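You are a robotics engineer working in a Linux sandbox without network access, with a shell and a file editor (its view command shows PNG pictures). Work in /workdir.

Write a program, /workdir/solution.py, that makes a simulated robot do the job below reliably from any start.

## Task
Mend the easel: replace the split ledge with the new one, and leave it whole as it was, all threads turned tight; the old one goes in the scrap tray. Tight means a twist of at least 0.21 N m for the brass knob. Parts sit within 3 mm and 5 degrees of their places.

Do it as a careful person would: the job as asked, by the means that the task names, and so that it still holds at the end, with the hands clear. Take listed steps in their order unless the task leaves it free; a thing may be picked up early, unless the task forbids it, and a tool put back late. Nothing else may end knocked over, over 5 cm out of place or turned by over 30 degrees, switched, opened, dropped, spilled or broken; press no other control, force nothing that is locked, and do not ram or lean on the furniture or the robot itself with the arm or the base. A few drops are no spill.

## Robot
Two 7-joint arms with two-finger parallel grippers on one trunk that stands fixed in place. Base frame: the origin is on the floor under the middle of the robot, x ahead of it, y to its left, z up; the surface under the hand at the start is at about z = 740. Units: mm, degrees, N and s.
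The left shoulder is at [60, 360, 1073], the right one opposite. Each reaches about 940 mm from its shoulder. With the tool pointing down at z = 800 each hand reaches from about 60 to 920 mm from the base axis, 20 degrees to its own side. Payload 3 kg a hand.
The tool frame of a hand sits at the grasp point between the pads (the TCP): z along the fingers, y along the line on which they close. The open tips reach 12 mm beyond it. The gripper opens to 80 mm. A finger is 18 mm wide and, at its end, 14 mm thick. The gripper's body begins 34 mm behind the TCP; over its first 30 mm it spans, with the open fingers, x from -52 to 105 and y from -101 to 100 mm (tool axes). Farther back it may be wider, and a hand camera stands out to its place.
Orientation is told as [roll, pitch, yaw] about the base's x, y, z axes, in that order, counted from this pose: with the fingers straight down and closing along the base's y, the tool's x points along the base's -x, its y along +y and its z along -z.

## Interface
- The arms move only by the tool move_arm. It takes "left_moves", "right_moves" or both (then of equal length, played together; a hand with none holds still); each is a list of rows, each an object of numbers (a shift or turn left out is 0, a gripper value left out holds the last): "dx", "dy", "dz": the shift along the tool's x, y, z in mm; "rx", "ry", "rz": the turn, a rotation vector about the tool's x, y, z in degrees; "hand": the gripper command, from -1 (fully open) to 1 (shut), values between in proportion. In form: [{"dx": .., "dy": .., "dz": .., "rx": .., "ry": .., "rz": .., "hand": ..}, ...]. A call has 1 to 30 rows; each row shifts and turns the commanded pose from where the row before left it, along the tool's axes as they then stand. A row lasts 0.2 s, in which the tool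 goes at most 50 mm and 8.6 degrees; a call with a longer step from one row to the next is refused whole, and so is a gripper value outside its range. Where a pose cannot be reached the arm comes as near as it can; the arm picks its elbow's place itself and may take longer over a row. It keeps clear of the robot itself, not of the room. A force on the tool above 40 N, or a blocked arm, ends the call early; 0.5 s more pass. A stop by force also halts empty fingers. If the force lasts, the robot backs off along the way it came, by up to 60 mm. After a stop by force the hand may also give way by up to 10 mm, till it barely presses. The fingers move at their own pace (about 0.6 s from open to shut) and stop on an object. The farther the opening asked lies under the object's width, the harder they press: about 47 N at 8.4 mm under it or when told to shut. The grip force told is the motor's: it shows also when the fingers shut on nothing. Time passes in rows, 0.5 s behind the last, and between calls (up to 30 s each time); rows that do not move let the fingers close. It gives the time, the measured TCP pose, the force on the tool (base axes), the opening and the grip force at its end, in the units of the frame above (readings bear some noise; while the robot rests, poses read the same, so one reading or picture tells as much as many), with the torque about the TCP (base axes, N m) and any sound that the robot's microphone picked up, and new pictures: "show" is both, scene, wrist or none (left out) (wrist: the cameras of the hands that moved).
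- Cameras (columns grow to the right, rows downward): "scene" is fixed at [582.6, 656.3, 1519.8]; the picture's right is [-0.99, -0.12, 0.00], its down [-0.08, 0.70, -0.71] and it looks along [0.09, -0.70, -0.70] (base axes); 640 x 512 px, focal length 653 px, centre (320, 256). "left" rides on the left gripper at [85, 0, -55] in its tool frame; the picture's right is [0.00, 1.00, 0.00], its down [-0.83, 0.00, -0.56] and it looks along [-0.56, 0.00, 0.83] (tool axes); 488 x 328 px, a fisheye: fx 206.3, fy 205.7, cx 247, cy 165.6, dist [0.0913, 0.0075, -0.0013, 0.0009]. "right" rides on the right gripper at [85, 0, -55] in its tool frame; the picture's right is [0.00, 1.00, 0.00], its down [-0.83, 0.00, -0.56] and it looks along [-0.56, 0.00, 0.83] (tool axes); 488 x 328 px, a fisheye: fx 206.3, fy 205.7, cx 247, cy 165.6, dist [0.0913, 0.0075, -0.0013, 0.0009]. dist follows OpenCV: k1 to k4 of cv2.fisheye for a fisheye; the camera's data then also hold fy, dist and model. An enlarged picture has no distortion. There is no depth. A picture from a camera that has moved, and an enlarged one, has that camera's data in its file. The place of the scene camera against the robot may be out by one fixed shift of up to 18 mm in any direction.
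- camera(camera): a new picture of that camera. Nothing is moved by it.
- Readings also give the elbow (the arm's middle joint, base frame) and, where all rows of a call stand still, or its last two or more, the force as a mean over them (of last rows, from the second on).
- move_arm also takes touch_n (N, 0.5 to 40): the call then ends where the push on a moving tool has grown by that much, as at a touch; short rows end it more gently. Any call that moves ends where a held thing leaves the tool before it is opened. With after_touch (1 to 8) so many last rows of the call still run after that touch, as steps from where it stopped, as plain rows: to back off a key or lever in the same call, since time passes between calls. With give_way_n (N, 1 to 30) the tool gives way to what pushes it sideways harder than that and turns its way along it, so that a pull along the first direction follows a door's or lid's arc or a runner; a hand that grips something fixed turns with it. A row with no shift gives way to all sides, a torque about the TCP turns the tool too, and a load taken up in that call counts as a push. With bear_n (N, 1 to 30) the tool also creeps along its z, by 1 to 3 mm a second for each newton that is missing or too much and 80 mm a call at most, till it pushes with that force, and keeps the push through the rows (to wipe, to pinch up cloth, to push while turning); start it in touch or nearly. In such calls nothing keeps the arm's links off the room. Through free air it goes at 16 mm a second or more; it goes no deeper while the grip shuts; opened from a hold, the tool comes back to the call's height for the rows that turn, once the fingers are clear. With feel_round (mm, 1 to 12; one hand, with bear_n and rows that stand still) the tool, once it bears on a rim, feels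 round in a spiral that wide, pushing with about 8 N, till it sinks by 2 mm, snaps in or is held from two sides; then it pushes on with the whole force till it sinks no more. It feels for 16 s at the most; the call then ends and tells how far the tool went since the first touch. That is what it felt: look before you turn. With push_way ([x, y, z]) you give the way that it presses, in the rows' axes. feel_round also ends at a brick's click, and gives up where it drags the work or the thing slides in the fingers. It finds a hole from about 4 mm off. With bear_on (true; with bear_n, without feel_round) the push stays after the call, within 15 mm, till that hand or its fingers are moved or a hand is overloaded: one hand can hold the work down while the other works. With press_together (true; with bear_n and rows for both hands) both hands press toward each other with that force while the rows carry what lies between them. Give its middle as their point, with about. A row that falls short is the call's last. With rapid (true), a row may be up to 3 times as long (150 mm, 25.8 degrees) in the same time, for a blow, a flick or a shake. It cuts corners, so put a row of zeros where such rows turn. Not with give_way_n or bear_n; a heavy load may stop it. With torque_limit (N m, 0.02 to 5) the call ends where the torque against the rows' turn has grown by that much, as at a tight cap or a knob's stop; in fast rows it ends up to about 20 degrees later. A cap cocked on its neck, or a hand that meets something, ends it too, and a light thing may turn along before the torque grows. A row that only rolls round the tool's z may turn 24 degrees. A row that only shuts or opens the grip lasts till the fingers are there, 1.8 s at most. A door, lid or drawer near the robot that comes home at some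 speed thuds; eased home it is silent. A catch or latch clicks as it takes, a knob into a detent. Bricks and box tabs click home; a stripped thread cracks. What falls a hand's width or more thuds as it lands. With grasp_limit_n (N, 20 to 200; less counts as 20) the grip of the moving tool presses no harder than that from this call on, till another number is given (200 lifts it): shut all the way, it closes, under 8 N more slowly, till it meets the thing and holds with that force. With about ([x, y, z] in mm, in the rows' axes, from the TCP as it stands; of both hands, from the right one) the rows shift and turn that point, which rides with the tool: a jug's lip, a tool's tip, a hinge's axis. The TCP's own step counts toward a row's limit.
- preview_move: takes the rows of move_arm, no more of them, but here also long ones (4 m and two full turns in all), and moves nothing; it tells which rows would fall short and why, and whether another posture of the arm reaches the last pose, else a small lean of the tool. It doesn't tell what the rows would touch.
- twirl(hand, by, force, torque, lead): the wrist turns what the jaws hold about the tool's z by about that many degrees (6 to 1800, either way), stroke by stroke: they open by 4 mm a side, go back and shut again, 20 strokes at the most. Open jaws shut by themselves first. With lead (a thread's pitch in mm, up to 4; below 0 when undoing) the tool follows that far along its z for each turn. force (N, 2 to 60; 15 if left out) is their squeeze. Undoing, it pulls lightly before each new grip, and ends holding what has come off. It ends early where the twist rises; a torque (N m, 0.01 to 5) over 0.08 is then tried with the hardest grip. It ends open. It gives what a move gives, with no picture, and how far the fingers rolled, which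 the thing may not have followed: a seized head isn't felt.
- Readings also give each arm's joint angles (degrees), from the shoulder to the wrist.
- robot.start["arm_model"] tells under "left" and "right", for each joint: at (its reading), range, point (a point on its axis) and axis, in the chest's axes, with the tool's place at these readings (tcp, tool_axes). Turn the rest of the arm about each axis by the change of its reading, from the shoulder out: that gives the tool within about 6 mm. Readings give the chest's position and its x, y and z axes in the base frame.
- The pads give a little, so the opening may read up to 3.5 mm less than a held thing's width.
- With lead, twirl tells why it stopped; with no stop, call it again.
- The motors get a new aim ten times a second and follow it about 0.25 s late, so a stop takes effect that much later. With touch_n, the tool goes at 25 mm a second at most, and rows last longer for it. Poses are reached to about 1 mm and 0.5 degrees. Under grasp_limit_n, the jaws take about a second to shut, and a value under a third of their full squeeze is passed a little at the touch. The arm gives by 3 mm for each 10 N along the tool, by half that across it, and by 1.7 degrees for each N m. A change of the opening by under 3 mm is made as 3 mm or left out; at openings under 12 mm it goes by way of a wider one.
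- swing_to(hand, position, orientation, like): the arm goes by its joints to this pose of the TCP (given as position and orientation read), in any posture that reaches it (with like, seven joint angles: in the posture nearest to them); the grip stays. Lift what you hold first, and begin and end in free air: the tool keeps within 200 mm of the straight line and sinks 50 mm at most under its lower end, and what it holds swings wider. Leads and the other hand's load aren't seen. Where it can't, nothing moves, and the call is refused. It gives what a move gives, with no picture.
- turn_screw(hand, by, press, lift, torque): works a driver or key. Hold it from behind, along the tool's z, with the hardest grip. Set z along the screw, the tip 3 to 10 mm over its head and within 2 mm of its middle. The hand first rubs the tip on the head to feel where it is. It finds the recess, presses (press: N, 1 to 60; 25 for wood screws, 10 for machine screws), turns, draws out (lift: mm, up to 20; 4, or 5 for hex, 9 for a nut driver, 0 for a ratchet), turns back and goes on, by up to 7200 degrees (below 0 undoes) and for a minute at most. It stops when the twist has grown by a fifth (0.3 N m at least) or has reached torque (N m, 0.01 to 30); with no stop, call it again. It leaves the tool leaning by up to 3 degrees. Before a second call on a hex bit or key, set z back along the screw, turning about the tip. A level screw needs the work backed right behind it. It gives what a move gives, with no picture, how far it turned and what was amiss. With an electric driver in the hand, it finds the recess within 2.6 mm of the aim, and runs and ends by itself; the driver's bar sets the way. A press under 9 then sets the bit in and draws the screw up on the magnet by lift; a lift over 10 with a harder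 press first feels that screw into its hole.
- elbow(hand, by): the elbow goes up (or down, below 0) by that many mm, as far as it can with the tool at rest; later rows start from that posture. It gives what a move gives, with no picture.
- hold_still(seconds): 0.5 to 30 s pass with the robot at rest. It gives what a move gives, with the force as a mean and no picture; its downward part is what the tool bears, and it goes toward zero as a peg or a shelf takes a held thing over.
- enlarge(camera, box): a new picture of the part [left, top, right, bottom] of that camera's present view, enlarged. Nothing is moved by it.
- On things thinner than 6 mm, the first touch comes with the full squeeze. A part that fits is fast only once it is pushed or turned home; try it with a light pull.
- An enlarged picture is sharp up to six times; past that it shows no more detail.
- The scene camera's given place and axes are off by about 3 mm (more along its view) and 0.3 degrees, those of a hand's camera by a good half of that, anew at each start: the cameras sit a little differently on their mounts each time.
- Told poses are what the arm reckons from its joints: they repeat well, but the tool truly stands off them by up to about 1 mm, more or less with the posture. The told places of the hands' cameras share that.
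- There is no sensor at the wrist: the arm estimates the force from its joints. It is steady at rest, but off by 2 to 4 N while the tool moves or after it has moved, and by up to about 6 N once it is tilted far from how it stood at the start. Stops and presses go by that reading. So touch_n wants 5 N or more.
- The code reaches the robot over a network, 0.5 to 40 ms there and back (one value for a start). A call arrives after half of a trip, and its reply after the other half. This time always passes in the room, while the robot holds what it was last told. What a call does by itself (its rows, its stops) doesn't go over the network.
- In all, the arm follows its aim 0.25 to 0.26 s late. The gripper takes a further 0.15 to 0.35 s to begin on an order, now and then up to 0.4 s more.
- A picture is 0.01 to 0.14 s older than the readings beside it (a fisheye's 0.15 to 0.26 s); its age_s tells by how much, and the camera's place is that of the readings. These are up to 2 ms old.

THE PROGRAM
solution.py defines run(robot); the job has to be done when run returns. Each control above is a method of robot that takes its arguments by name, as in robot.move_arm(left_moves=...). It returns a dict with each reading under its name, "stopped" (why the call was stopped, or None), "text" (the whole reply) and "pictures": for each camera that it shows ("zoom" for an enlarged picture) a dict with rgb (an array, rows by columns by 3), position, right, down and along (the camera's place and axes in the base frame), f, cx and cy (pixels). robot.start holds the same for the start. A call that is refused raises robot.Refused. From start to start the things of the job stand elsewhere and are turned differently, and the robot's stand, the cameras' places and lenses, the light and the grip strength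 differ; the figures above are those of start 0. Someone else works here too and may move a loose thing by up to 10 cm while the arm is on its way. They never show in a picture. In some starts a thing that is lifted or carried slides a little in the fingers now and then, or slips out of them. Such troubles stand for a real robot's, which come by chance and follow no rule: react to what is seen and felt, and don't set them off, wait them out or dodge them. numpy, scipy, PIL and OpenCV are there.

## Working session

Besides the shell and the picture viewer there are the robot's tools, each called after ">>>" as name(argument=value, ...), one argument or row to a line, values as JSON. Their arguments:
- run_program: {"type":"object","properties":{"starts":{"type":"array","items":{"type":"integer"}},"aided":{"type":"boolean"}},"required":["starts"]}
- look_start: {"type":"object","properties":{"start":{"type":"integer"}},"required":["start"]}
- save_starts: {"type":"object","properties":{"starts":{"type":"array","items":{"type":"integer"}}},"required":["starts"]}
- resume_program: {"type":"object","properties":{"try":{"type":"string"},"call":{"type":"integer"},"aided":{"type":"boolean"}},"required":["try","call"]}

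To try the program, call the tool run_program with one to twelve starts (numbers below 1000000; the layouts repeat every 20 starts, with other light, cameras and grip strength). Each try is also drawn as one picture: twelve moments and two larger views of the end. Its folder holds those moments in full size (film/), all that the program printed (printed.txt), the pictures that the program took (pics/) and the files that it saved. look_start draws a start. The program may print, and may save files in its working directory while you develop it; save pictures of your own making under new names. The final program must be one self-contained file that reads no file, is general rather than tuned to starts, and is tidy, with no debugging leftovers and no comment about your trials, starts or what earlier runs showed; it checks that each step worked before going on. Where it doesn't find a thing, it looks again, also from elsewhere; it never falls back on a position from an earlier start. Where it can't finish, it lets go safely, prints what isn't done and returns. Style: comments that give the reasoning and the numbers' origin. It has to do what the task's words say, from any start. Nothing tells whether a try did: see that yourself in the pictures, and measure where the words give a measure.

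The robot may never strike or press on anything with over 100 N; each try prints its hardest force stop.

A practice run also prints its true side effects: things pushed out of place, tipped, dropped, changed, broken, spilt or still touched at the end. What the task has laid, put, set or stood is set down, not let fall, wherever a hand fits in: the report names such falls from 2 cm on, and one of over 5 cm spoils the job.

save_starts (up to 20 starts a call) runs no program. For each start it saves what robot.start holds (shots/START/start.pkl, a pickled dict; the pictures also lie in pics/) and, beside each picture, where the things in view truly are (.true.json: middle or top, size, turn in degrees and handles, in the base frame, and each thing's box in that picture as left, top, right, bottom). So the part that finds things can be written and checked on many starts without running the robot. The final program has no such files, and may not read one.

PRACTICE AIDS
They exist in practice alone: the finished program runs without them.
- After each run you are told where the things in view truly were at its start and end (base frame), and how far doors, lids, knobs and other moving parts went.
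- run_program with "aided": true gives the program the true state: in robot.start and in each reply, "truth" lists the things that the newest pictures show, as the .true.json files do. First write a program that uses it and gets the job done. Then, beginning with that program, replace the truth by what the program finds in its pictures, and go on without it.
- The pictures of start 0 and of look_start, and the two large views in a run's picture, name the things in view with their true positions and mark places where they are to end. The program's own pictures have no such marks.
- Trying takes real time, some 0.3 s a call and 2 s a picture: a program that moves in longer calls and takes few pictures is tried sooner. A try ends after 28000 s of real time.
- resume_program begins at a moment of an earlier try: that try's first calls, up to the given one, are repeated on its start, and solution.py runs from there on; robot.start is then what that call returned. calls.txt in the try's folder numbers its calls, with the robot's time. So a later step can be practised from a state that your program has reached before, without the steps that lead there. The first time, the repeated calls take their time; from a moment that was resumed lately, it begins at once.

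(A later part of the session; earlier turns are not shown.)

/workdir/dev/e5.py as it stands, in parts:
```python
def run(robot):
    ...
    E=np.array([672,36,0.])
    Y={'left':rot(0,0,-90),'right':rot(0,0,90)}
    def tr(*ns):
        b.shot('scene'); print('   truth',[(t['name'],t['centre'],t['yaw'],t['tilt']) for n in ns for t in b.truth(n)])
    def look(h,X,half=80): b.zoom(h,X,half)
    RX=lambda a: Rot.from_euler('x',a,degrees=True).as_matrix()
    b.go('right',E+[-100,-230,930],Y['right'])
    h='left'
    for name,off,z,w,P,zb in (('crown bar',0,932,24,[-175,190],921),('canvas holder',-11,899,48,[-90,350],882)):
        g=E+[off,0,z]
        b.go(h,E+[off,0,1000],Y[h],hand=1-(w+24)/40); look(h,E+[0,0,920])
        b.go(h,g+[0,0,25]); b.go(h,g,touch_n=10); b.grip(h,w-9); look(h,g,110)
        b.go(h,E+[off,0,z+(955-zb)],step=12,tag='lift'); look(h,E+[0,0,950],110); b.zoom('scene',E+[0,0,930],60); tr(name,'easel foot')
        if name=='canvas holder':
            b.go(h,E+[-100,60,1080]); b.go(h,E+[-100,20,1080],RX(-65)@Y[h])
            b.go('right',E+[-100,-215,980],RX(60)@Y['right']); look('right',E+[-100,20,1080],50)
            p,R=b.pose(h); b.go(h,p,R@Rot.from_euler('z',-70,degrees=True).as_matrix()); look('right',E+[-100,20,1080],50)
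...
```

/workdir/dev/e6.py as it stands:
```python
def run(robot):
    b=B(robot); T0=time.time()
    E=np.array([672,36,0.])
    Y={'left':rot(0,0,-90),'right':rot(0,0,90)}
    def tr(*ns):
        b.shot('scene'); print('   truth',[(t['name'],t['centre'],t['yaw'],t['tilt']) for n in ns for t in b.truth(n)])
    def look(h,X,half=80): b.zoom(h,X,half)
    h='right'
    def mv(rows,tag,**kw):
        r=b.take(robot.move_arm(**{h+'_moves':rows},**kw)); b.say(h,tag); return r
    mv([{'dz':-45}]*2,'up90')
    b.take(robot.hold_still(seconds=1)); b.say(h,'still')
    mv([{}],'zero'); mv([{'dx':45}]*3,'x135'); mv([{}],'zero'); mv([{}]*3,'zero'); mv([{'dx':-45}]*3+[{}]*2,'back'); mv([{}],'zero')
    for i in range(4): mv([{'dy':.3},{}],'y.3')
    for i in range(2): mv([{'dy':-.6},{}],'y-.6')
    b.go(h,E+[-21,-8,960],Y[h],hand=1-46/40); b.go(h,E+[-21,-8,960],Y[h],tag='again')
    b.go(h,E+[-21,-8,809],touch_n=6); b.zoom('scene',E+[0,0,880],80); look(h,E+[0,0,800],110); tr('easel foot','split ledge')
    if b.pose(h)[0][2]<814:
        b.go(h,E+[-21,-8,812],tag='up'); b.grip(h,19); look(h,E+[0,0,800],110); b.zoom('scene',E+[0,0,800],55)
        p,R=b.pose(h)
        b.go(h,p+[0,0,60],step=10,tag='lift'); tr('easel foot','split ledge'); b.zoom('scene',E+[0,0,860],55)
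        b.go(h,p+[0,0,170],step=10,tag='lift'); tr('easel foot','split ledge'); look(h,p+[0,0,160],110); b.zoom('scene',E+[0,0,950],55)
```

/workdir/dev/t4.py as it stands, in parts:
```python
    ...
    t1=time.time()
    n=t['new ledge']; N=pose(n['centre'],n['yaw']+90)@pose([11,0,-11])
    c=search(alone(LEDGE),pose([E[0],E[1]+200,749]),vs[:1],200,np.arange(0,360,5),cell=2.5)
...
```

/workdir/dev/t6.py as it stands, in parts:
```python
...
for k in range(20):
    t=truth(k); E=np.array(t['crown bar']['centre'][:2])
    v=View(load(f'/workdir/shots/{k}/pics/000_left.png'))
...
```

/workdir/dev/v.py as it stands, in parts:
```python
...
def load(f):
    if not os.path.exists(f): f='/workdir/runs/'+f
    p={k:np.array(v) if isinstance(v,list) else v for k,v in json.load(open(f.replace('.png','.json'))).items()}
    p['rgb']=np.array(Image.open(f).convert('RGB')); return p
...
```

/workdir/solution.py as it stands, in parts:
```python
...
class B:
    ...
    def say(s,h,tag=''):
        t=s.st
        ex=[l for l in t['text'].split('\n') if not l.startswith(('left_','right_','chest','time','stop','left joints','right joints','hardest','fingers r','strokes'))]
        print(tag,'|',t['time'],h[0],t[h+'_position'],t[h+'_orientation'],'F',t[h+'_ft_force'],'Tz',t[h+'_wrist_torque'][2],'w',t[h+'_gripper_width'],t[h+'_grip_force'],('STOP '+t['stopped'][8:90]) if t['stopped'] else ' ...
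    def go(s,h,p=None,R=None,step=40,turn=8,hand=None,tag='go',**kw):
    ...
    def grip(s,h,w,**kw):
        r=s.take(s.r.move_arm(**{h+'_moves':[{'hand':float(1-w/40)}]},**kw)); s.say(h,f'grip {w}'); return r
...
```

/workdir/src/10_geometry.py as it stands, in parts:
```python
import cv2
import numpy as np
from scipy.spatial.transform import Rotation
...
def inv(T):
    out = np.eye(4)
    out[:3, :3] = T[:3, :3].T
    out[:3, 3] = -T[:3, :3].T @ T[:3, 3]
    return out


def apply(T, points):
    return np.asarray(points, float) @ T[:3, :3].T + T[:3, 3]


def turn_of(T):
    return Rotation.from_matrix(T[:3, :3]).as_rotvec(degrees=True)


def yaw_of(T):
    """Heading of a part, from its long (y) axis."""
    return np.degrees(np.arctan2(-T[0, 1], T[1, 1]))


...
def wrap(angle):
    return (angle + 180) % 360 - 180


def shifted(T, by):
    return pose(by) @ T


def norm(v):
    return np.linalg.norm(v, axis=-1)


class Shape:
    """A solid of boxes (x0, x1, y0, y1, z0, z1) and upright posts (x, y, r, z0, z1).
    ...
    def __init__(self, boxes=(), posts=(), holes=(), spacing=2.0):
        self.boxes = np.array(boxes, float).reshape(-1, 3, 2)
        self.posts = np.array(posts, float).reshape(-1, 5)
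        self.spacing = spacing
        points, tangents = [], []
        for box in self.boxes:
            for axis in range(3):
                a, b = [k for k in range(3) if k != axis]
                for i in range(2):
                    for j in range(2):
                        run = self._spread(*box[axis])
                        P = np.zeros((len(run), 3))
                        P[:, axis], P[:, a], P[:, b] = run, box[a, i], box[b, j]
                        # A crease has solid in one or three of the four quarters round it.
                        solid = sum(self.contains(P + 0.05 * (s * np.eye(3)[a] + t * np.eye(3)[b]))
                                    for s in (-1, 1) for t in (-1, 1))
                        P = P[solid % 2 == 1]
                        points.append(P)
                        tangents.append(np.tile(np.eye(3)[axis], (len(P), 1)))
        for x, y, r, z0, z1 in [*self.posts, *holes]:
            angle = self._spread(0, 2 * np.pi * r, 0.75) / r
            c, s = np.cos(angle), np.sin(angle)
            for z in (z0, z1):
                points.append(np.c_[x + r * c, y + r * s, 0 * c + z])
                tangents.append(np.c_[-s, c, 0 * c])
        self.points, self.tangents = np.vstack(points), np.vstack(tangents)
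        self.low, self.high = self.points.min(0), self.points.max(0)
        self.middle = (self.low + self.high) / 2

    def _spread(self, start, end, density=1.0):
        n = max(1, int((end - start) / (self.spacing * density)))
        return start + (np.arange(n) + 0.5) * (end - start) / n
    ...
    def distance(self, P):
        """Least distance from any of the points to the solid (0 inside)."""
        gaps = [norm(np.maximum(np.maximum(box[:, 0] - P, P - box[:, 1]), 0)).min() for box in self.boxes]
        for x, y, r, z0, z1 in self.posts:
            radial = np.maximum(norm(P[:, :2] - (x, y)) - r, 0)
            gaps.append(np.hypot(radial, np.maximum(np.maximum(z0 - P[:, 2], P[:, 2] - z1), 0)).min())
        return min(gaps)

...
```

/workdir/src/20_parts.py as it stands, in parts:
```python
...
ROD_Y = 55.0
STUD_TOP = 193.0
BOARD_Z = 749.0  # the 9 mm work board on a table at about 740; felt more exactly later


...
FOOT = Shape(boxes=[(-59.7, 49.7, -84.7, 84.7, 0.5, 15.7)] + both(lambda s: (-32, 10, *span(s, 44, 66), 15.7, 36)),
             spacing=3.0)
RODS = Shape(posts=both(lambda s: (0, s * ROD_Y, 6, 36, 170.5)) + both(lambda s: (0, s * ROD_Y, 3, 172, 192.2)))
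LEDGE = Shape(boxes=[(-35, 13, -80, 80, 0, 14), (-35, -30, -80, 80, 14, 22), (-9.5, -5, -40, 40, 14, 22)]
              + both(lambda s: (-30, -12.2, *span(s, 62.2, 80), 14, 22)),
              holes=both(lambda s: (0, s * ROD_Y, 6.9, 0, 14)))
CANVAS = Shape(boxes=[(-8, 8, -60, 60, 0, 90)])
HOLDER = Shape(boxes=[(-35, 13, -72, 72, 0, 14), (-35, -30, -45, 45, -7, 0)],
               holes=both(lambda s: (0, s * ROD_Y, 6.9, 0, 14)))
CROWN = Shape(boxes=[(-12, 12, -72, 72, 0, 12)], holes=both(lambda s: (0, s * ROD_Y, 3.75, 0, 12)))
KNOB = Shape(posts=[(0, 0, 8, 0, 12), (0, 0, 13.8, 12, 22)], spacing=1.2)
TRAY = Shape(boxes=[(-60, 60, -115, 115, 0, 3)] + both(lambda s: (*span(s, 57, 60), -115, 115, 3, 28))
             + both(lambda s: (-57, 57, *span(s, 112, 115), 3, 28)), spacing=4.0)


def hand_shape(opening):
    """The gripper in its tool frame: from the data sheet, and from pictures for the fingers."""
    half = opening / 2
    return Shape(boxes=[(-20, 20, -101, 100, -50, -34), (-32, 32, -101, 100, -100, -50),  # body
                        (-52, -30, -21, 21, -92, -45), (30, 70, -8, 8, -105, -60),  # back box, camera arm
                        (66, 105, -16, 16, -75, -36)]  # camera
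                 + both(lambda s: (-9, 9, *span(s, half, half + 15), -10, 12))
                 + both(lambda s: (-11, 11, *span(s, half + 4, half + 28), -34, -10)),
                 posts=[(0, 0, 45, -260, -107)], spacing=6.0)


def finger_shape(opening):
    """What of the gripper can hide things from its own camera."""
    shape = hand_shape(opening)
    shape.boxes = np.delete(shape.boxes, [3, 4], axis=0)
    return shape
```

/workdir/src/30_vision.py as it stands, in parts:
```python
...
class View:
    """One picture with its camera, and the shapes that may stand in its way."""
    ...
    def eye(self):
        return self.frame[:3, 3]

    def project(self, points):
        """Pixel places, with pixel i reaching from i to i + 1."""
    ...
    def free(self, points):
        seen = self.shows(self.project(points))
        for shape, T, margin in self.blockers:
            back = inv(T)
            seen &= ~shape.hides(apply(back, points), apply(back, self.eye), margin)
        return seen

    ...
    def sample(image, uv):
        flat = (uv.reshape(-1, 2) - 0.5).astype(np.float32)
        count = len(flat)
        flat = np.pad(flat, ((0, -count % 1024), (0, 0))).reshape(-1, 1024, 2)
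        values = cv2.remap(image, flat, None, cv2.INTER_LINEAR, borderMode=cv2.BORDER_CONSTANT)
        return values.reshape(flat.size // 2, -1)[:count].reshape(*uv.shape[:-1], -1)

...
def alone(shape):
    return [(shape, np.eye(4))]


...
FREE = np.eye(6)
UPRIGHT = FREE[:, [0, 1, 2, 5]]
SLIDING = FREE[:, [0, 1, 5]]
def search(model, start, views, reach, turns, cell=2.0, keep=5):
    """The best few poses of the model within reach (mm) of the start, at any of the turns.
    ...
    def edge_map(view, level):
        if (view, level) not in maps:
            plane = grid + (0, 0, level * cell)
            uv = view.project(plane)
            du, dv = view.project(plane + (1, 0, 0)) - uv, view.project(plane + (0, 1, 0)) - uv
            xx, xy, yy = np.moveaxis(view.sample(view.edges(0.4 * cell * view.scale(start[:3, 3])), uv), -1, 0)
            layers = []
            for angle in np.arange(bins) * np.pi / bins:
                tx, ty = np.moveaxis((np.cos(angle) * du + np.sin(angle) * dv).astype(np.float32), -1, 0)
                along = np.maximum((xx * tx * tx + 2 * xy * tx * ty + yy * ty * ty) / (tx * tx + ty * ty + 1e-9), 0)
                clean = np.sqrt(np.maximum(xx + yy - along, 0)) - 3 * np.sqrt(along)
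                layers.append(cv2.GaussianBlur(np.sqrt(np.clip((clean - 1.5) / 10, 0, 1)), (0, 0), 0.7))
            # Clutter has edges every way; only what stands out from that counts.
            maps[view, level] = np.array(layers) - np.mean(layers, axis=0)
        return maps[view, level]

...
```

View /workdir/dev/m.png

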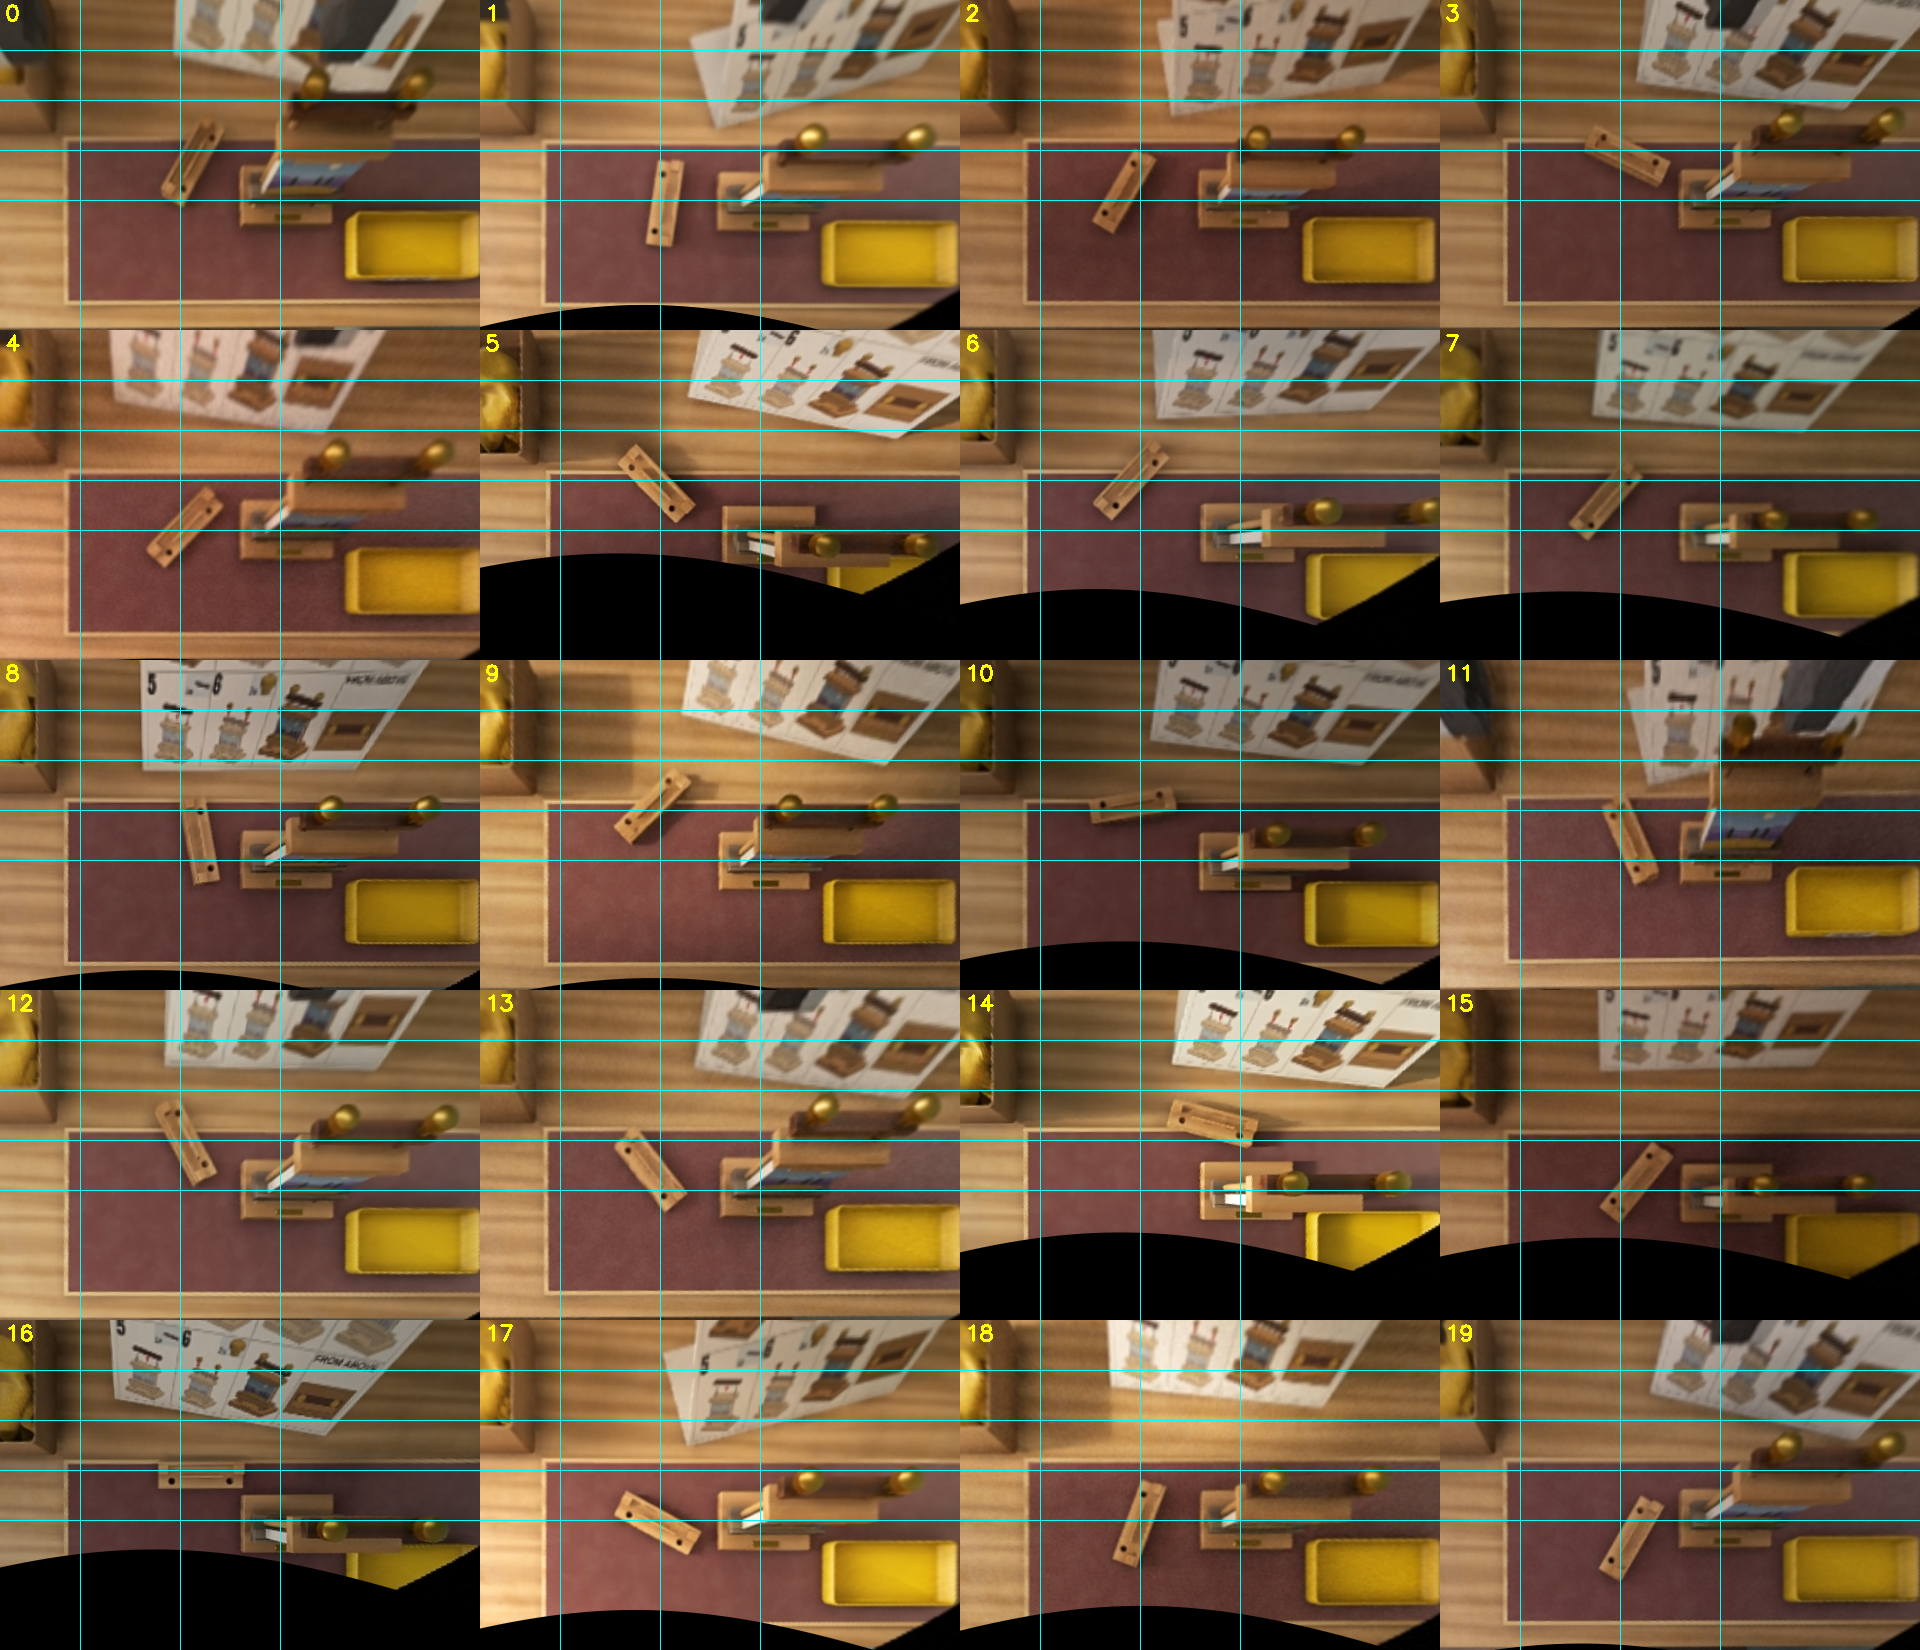

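```bash
cd /workdir; python3 - <<'EOF'
import re
p='src/10_geometry.py'; s=open(p).read()
s=s.replace("import cv2\n","from functools import lru_cache\n\nimport cv2\n",1)
s=s.replace('''        self.middle = (self.low + self.high) / 2
''','''        self.middle = (self.low + self.high) / 2
        self.blocks = [*self.boxes, *(np.array([(x - r, x + r), (y - r, y + r), (z0, z1)])
                                      for x, y, r, z0, z1 in self.posts)]
''')
s=s.rstrip('\n')+'''


def gap(bodies, others):
    """Least distance between two lists of (shape, pose), looked at up to 60 mm."""
    least = 60.0
    for a, A in bodies:
        for b, B in others:
            between = inv(B) @ A
            if norm(apply(between, a.middle) - b.middle) < (norm(a.high - a.low) + norm(b.high - b.low)) / 2 + least:
                least = min(least, b.distance(apply(between, a.points)), a.distance(apply(inv(between), b.points)))
    return least


def rise_to_clear(points, others, margin):
    """How far the points have to rise to pass over the (shape, pose) list by the margin."""
    rise = -np.inf
    for shape, T in others:
        local = apply(inv(T), points)[:, :2]
        for block in shape.blocks:
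            over = ((local > block[:2, 0] - margin) & (local < block[:2, 1] + margin)).all(1)
            if over.any():
                top = T[2, 3] + (T[2, :3, None] * block).max(1).sum()
                rise = max(rise, top + margin - points[over, 2].min())
    return rise


'''
open(p,'w').write(s)
p='src/20_parts.py'; s=open(p).read()
s=s.replace('def hand_shape(opening):','@lru_cache\ndef hand_shape(opening):')
s=s[:s.index('def finger_shape')]+'''@lru_cache
def finger_shape(opening):
    """What of the gripper can hide things from its own camera."""
    return Shape(boxes=np.delete(hand_shape(opening).boxes, [3, 4], axis=0), spacing=50.0)


'''
open(p,'w').write(s)
p='src/30_vision.py'; s=open(p).read()
s=s.replace('''            maps[view, level] = np.array(layers) - np.mean(layers, axis=0)''','''            free = view.free(plane.reshape(-1, 3)).reshape(plane.shape[:2])
            maps[view, level] = (np.array(layers) - np.mean(layers, axis=0)) * free''')
open(p,'w').write(s)
EOF
cat > src/40_arm.py <<'EOF'
# ---------------------------------------------------------------------------
# An arm with its camera.
# ---------------------------------------------------------------------------
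DOWN = np.diag([-1.0, 1.0, -1.0, 1.0])  # the tool frame at roll = pitch = yaw = 0
TIP = 12.0  # the fingers reach this far beyond the TCP
TOUCH_N = 6.0  # just above the 2 to 4 N by which the force reading is off in motion
PASS_OVER = 22.0  # room kept when passing over things


class Setback(Exception):
    """A step went wrong in a way that another try may mend."""


def path(start, target, count, spin=0.0):
    """Poses on the straight line; spin is a turn about the vertical, which may go the long way round."""
    rest = turn_of(pose(yaw=-spin) @ target @ inv(start))
    centred = shifted(start, -start[:3, 3])
    return [pose(start[:3, 3] + t * (target - start)[:3, 3], t * spin) @ pose(turn=t * rest) @ centred
            for t in np.linspace(0, 1, count + 1)]


class Arm:
    def __init__(self, robot, name, readings):
        self.robot, self.name, self.readings = robot, name, readings
        self.side = 1 if name == "left" else -1
        model = robot.start["arm_model"][name]
        self.shoulder = np.array(model["point"][0][:2])
        self.mid_roll = np.mean(model["range"][6])
        self.lens, self.lens_pose = View(robot.start["pictures"][name]), self.pose
        self.camera_error = np.eye(4)  # in the tool frame
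        self.load = None

    def read(self, key):
        return np.array(self.readings[f"{self.name}_{key}"], float)

    @property
    def pose(self):
        turn = Rotation.from_euler("xyz", self.read("orientation"), degrees=True).as_rotvec(degrees=True)
        return pose(self.read("position"), turn=turn) @ DOWN

    @property
    def opening(self):
        return max(round(float(self.read("gripper_width"))), 0)

    def call(self, control, **arguments):
        """Runs a control, and tells why it stopped, if it did."""
        try:
            reply = getattr(self.robot, control)(**arguments)
        except self.robot.Refused as refusal:
            raise Setback(f"the {self.name} arm refused {control}: {refusal}")
        self.readings.update(reply)
        return reply["stopped"] or ""

    def play(self, rows, **options):
        """Plays the rows. Tells whether they ended at a touch; any other stop is a setback."""
        stop = ""
        for first in range(0, len(rows), 30):
            stop = self.call("move_arm", **{f"{self.name}_moves": rows[first:first + 30]}, **options)
            if stop:
                break
        part = self.load
        if part and ("left the tool" in stop or self.opening < part.width - 6):
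            self.load, part.place, part.pose = None, LOST, self.pose @ part.in_hand
            raise Setback(f"the {part.name} slipped out of the fingers")
        if stop and not ("touch_n" in options and "force" in stop):
            raise Setback(f"the {self.name} arm stopped: {stop}")
        return bool(stop)

    def move(self, target, spin=0.0, pace=30.0, **options):
        """Straight to the target, pace mm to the row.

        The rows start from the measured pose, so that the arm's lag doesn't add up.
        """
        start = self.pose
        turn = abs(spin) + norm(turn_of(pose(yaw=-spin) @ target @ inv(start)))
        poses = path(start, target, int(max(norm((target - start)[:3, 3]) / pace, turn / 8)) + 1, spin)
        steps = [inv(a) @ b for a, b in zip(poses, poses[1:])]
        rows = [dict(zip(("dx", "dy", "dz", "rx", "ry", "rz"), map(float, [*T[:3, 3], *turn_of(T)]))) for T in steps]
        # A last row of rest: pictures are up to 0.26 s older than the readings.
        touched = self.play(rows + [{}], **options)
        if not touched and norm((self.pose - target)[:3, 3]) > 12:
            raise Setback(f"the {self.name} arm fell short of its aim")
        return touched

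    def rise(self, by, **options):
        return self.move(shifted(self.pose, (0, 0, by)), **options)

    def feel_to(self, target, pace=2.0):
        """Goes up or down to the target unless something is in the way; returns the height left to go.

        A touch counts when it comes twice at one place, since the force reading alone can trip one.
        """
        stopped_at = None
        for _ in range(6):
            if not self.move(target, pace=pace, touch_n=TOUCH_N):
                break
            if stopped_at is not None and abs(self.pose[2, 3] - stopped_at) < 1.2:
                break
            stopped_at = self.pose[2, 3]
        return abs(self.pose[2, 3] - target[2, 3])

    def roll(self, by, pace=15.0, **options):
        count = int(np.ceil(abs(by) / pace))
        self.play([{"rz": by / count}] * count + [{}, {}], **options)

    def set_fingers(self, opening):
        self.play([{"hand": 1 - opening / 40}])

    def spin_to(self, target):
        """The turn about the vertical that brings the last joint nearest to the middle of its range.

        With the tool down, that joint follows the hand's yaw less its bearing from the shoulder.
        """
        def twist(T):
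            away = T[:2, 3] - self.shoulder
            return yaw_of(T) - np.degrees(np.arctan2(away[1], away[0]))
        joint = self.read("joint angles")[6]
        end = self.mid_roll + wrap(joint + self.side * (twist(target) - twist(self.pose)) - self.mid_roll)
        short = wrap(yaw_of(target) - yaw_of(self.pose))
        return short + 360 * round((self.side * (end - joint) - short) / 360)

    def bodies(self, T):
        """The hand, and what it holds, with the tool at T."""
        held = [(self.load.shape, T @ self.load.in_hand)] if self.load else []
        return [(hand_shape(self.opening), T)] + held

    def clear_height(self, poses, obstacles):
        """The lowest height of the TCP at which it passes over the obstacles at all these poses."""
        points = [apply(shifted(at, (0, 0, -T[2, 3])), shape.points) for T in poses for shape, at in self.bodies(T)]
        return rise_to_clear(np.vstack(points), obstacles, PASS_OVER)

    def travel(self, target, obstacles):
        """Up, across, and down to the target, or to as near above it as leaves room."""
        def at_height(T, z):
            return shifted(T, (0, 0, z - T[2, 3]))
        start, spin = self.pose, self.spin_to(target)
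        count = int(max(norm((target - start)[:2, 3]) / 20, abs(spin) / 10)) + 1
        end = max(target[2, 3], self.clear_height([target], obstacles))
        over = self.clear_height(path(start, target, count, spin), obstacles)
        if start[2, 3] < over - 2:
            self.move(at_height(start, over))
        self.move(at_height(target, max(over, end)), spin)
        if over > end + 2:
            self.move(at_height(target, end))

    def look(self, points, blockers=()):
        """An enlarged picture that takes in these points."""
        H = self.pose
        uv = np.clip(self.lens.project(apply(self.lens_pose @ inv(H), points)), 0, self.lens.size)
        middle = (uv.min(0) + uv.max(0)) / 2
        # It is sharp up to six times (a box of 82 px), and gets stretched beyond 90 degrees (320 px).
        half = np.clip((uv.max(0) - uv.min(0)).max() / 2 + 6, 41, 160)
        middle = np.clip(middle, half, self.lens.size - half)
        self.call("enlarge", camera=self.name, box=[int(v) for v in (*(middle - half), *(middle + half))])
        blockers = [(finger_shape(self.opening), H, 1.5)] + [(shape, T, 1.5) for shape, T in blockers]
        return View(self.readings["pictures"]["zoom"], blockers, H @ self.camera_error @ inv(H))


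EOF
cat > src/50_job.py <<'EOF'
# ---------------------------------------------------------------------------
# The job.
# ---------------------------------------------------------------------------
ON_EASEL, LOOSE, HELD, LOST, SCRAPPED = "on the easel", "loose", "held", "lost", "in the tray"
TIGHT = 0.21  # N m, as the task says
SURE = 0.5  # share of an outline that lies on edges in a true match from close by
LIKELY = 0.25  # the same from afar, worth a closer look
TRIES = 5


class GiveUp(Exception):
    pass


class Part:
    """A part, what is believed of it, and how it is handled.

    seat: its place on the easel. grip: where the TCP takes it, the second figure toward the
    camera's side. rest: how it lies on a level top. park: where it is best laid meanwhile,
    from the easel. turns: the turns about the vertical that leave it looking the same.
    """

    def __init__(self, name, shape, seat, grip, width, park=(-150, 200), rest=np.eye(4), turns=(0,)):
        self.name, self.shape, self.seat, self.grip, self.width = name, shape, pose(seat), grip, width
        self.park, self.rest, self.turns = park, rest, turns
        self.place, self.pose, self.in_hand = ON_EASEL, None, None

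    @property
    def opening(self):
        return self.width + 18

    def tool_pose(self, at, side):
        """Each hand has its camera on its own side, where its last joint is near mid range."""
        x, y, z = self.grip
        return at @ pose((x, side * y, z), -90 * side) @ DOWN


def around(model, T, margin):
    """Points that a picture has to take in to show the model with a margin."""
    points = np.vstack([apply(T @ offset, shape.points[::5]) for shape, offset in model])
    return np.vstack([points + step for step in margin * np.vstack([np.eye(3)[:2], -np.eye(3)[:2]])])


def upright(T):
    return pose(T[:3, 3], yaw_of(T))


class Job:
    def __init__(self, robot):
        readings = dict(robot.start)
        self.left, self.right = Arm(robot, "left", readings), Arm(robot, "right", readings)
        # Ledges are held by front lip and rib, and like the canvas 8 mm off their middle:
        # only so does the hand, with its box on one side, go down between the rods.
        self.old, self.new = (Part(name, LEDGE, (0, 0, 36), (-20, 8, 27), 30) for name in ("split ledge", "new ledge"))
        self.new.place = LOST
        self.canvas = Part("canvas", CANVAS, (-19.5, 0, 50), (0, 8, 83), 16, (-160, 0), turns=(0, 180))
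        # Its 7 mm lip, 43 mm from the back edge, makes the holder lean on a table.
        self.holder = Part("canvas holder", HOLDER, (0, 0, 140), (-11, 0, 17), 48, (-130, 330),
                           pose((0, 0, 2.1), turn=(0, 9.25, 0)))
        self.crown = Part("crown bar", CROWN, (0, 0, 172), (0, 0, 13.5), 24, (-160, 160), turns=(0, 180))
        self.knobs = [Part(f"{name} knob", KNOB, (0, side * ROD_Y, 184), (0, 0, 19), 28, (x, 380))
                      for name, side, x in (("left", 1, 30), ("right", -1, -40))]
        self.parts = [self.old, self.new, self.canvas, self.holder, self.crown, *self.knobs]
        self.easel = self.tray = None
        self.overviews, self.mat_tint = [], None

    # ----- what is known -----

    @property
    def floor(self):
        return BOARD_Z if self.easel is None else self.easel[2, 3]

    def assembly(self, without=None):
        seated = [(part.shape, part.seat) for part in self.parts if part.place == ON_EASEL and part is not without]
        return [(FOOT, np.eye(4)), (RODS, np.eye(4))] + seated

    def things(self, without=None, easel=True):
        """All that is known to stand about, as (shape, pose)."""
        found = [(part.shape, part.pose) for part in self.parts
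                 if part.place in (LOOSE, SCRAPPED) and part is not without]
        if easel and self.easel is not None:
            found += [(shape, self.easel @ seat) for shape, seat in self.assembly(without)]
        return found

    def obstacles(self):
        # Anything may have been shifted meanwhile, so the board counts as covered with low parts.
        return self.things() + [(LITTER, pose((0, 0, self.floor)))]

    def go(self, arm, target):
        arm.travel(target, self.obstacles())

    def withdraw(self, arm):
        """Straight up, till the hand is above everything."""
        rise = arm.clear_height([arm.pose], self.obstacles()) - arm.pose[2, 3]
        if rise > 2:
            arm.rise(rise, pace=20)

    def rest(self, arm):
        """Out of the other arm's way, and low, which keeps the forearm off shelves beside the table."""
        self.withdraw(arm)
        self.go(arm, self.easel @ pose((-100, 300 * arm.side, 140), -90 * arm.side) @ DOWN)

    # ----- finding things -----

    def overview(self, arm, centre, yaw, reach, blockers):
        """A picture of the board within reach of the centre, from high enough to pass over anything on it."""
        eye_line = pose((*centre, self.floor + 300), yaw - 90 * arm.side) @ DOWN
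        self.go(arm, eye_line)
        return arm.look([(centre[0] + x, centre[1] + y, self.floor) for x in (-reach, reach) for y in (-reach, reach)],
                        blockers)

    def hunt(self, arm, model, start, turns, blockers, reach=130):
        """Yields poses worth a closer look: round the start, then from other sides, then farther off."""
        stations = [(0, 0, 0), (0, 0, 90), (0, 0, -90), (0, 200, 0), (0, -200, 0), (-150, 0, 0), (150, 0, 0)]
        for x, y, yaw in stations:
            centre = shifted(start, (x, y, 0))
            if not self.may_visit(arm, centre):
                continue
            view = self.overview(arm, centre[:2, 3], yaw, reach + 70, blockers)
            fits = [refine(model, T, [view], SLIDING, (5, 3, 2, 1.5)) for T in search(model, centre, [view], reach, turns)]
            for T, share in sorted(fits, key=lambda fit: -fit[1])[:2]:
                if share > LIKELY:
                    yield T

    def may_visit(self, arm, T):
        """Within the arm's reach, and not over on the other arm's side."""
        return 230 < norm(T[:2, 3] - arm.shoulder) < 790 and T[0, 3] > 280 and T[1, 3] * arm.side > -160

    def examine(self, arm, model, guess, freedom, blockers, margin=12):
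        view = arm.look(around(model, guess, margin), blockers)
        T, share = refine(model, guess, [view], freedom)
        if share < SURE + 0.15:
            near = search(model, guess, [view], margin + 4, np.arange(-8, 9, 2), cell=1.0, keep=2)
            T, share = max([(T, share)] + [refine(model, G, [view], freedom) for G in near], key=lambda fit: fit[1])
        return T, share, view

    def see_easel(self, arm, station=(-30, 0, 265), yaw=0):
        """Finds the easel afresh, which is loose and may have shifted, with the TCP at the station."""
        def guesses():
            yield self.easel
            yield from self.hunt(arm, self.assembly(), self.easel, np.arange(-40, 41, 4), self.things(easel=False))
        for guess in guesses():
            self.easel = guess
            self.go(arm, guess @ pose(station, yaw - 90 * arm.side) @ DOWN)
            held = arm.bodies(arm.pose)[1:]
            T, share, view = self.examine(arm, self.assembly(), guess, UPRIGHT, self.things(easel=False) + held)
            if share > SURE - 0.1:
                self.easel = T
                return view
        raise GiveUp("the easel wasn't found")

    def survey(self):
        """Finds the easel roughly, gets the right arm out of the way and calibrates the left camera."""
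        arm = self.left
        model, start = self.assembly(), pose((600, 10, BOARD_Z))  # the middle of where both arms reach
        for centre, yaw in (((560, 200), 90), ((500, 250), 45), ((680, 200), 60)):
            arm.move(pose((*centre, 1100), yaw - 90) @ DOWN)
            view = arm.look([(x, y, z) for x in (380, 820) for y in (-180, 200) for z in (750, 900)])
            fits = [refine(model, T, [view], SLIDING, (6, 4, 3, 2))
                    for T in search(model, start, [view], 200, np.arange(-40, 41, 4), cell=2.5)]
            self.easel, share = max(fits, key=lambda fit: fit[1])
            if share > LIKELY:
                break
        self.right.rise(1020 - self.right.pose[2, 3])
        self.rest(self.right)
        self.calibrate(arm)
        self.feel_height(arm)
        self.map_mat(arm)
        self.new.pose = shifted(self.easel, (30, 190, 0))  # the free part of the board, where the search begins
        self.find(arm, self.new)

    def calibrate(self, arm):
        """Finds how the camera truly sits on the hand, from the easel as seen at three rolls of the hand.

        The camera's error turns with the hand and the easel's doesn't, so least squares parts them.
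        """
        self.see_easel(arm, (0, 0, 270))
        top = self.easel @ pose((0, 0, 170))
        rows, seen = [], []
        for yaw in (0, 90, -90):
            self.go(arm, self.easel @ pose((0, 0, 270), yaw - 90 * arm.side) @ DOWN)
            T, share, _ = self.examine(arm, self.assembly(), self.easel, FREE, self.things(easel=False))
            if share < SURE - 0.1:
                raise Setback("the easel didn't show well enough to calibrate the camera")
            R, lever = arm.pose[:3, :3], (top - arm.pose)[:3, 3]
            swing = np.radians(np.cross(R.T, lever).T)
            rows.append(np.hstack([np.eye(6), -np.block([[R, swing], [0 * R, R]])]))
            seen.append([*(apply(T, (0, 0, 170)) - top[:3, 3]), *turn_of(T @ inv(top))])
        weight = np.tile([1 / 0.2] * 3 + [1 / 0.15] * 3, len(rows))  # a fit is good to 0.2 mm and 0.15 degrees
        prior = np.diag([0.01] * 6 + [1 / 2] * 3 + [1 / 0.2] * 3)  # the camera to 2 mm and 0.2 degrees
        error = np.linalg.lstsq(np.vstack([np.vstack(rows) * weight[:, None], prior]),
                                np.r_[np.ravel(seen) * weight, np.zeros(12)], rcond=None)[0]
        arm.camera_error = pose(error[6:9], turn=error[9:]) @ arm.camera_error
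        self.easel = pose(self.easel[:3, 3] + error[:3], yaw_of(self.easel) + error[5])

    def feel_height(self, arm):
        """Rolling tells nothing of the camera's place along the tool; a touch on the crown bar does."""
        top = self.easel @ self.crown.seat @ pose((0, 0, CROWN.high[2] + TIP), -90) @ DOWN
        arm.set_fingers(4)
        self.go(arm, top)
        arm.move(shifted(top, (0, 0, 10)))
        arm.feel_to(shifted(top, (0, 0, -9)))
        too_high = top[2, 3] - arm.pose[2, 3]
        self.withdraw(arm)
        if abs(too_high) > 6:
            raise Setback("the crown bar wasn't felt where it was seen")
        arm.camera_error = pose((0, 0, too_high)) @ arm.camera_error
        self.easel = shifted(self.easel, (0, 0, -too_high))
        arm.set_fingers(80)

    def map_mat(self, arm):
        """Pictures that tell where the mat lies bare. Its colour is taken from round the easel's foot."""
        for y in (130, 330):
            self.overviews.append(self.overview(arm, apply(self.easel, (-80, y, 0))[:2], 0, 220, self.things()))
        ring = np.array([(x, y, 0) for x in range(-100, 90, 5) for y in range(-100, 115, 5)
                         if max(abs(x + 5) - 55, abs(y) - 85) > 15])
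        self.mat_tint = np.nanmedian(self.tints(apply(self.easel, ring)), axis=0)

    def tints(self, points):
        """Colour without brightness at points of the board; not a number where no overview shows them."""
        tints = np.full((len(points), 2), np.nan)
        for view in self.overviews:
            seen = view.free(points)
            r, g, b = np.log(view.sample(cv2.blur(view.rgb, (3, 3)), view.project(points)) + 20.0).T
            tints[seen] = np.c_[r - g, g - b][seen]
        return tints

    def find(self, arm, part):
        """Looks at the part from close above its grip; where it isn't there, hunts for it."""
        if part.place == ON_EASEL:
            self.see_easel(arm, apply(part.seat, part.grip) * (1, 1, 0) + (0, 0, 255))
            part.pose = self.easel @ part.seat
            return
        model, others = alone(part.shape), self.things(part)
        lying = pose((*part.pose[:2, 3], self.floor), yaw_of(part.pose)) @ part.rest
        turns = [0] if part.shape is KNOB else np.arange(-180, 180, 4) / len(part.turns)

        def guesses():
            if part.place == LOOSE:
                yield part.pose
            yield from self.hunt(arm, model, lying, turns, others)
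        for guess in guesses():
            self.go(arm, shifted(part.tool_pose(upright(guess), arm.side), (0, 0, 70)))
            T, share, _ = self.examine(arm, model, guess, SLIDING[:, :2] if part.shape is KNOB else FREE, others)
            if share > SURE:
                part.place, part.pose = LOOSE, T
                return
        raise GiveUp(f"the {part.name} wasn't found")

    def see_load(self, arm):
        """Measures how the part sits in the fingers, where it may have slid."""
        part, H = arm.load, arm.pose
        model = alone(part.shape)
        view = arm.look(around(model, H @ part.in_hand, 6))
        freedom = FREE[:, :3] if part.shape is KNOB else FREE
        T, share = refine(model, H @ part.in_hand, [view], freedom)
        if share < SURE + 0.15:
            slides = [pose((x, 0, z), turn=(0, tip, 0)) for x in (-6, 0, 6) for z in (-4, 0, 5) for tip in (-6, 0, 6)]
            T, share = max((refine(model, H @ slide @ part.in_hand, [view], freedom) for slide in slides),
                           key=lambda fit: fit[1])
        if share > SURE:
            part.in_hand = inv(H) @ T
        return share > SURE

    # ----- taking and laying down -----

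    def reach_round(self, arm, part):
        """Brings the open fingers round the part, and makes sure by a last look that it is still there."""
        arm.set_fingers(part.opening)
        self.find(arm, part)
        others = self.things(part)
        target = part.tool_pose(part.pose, arm.side)
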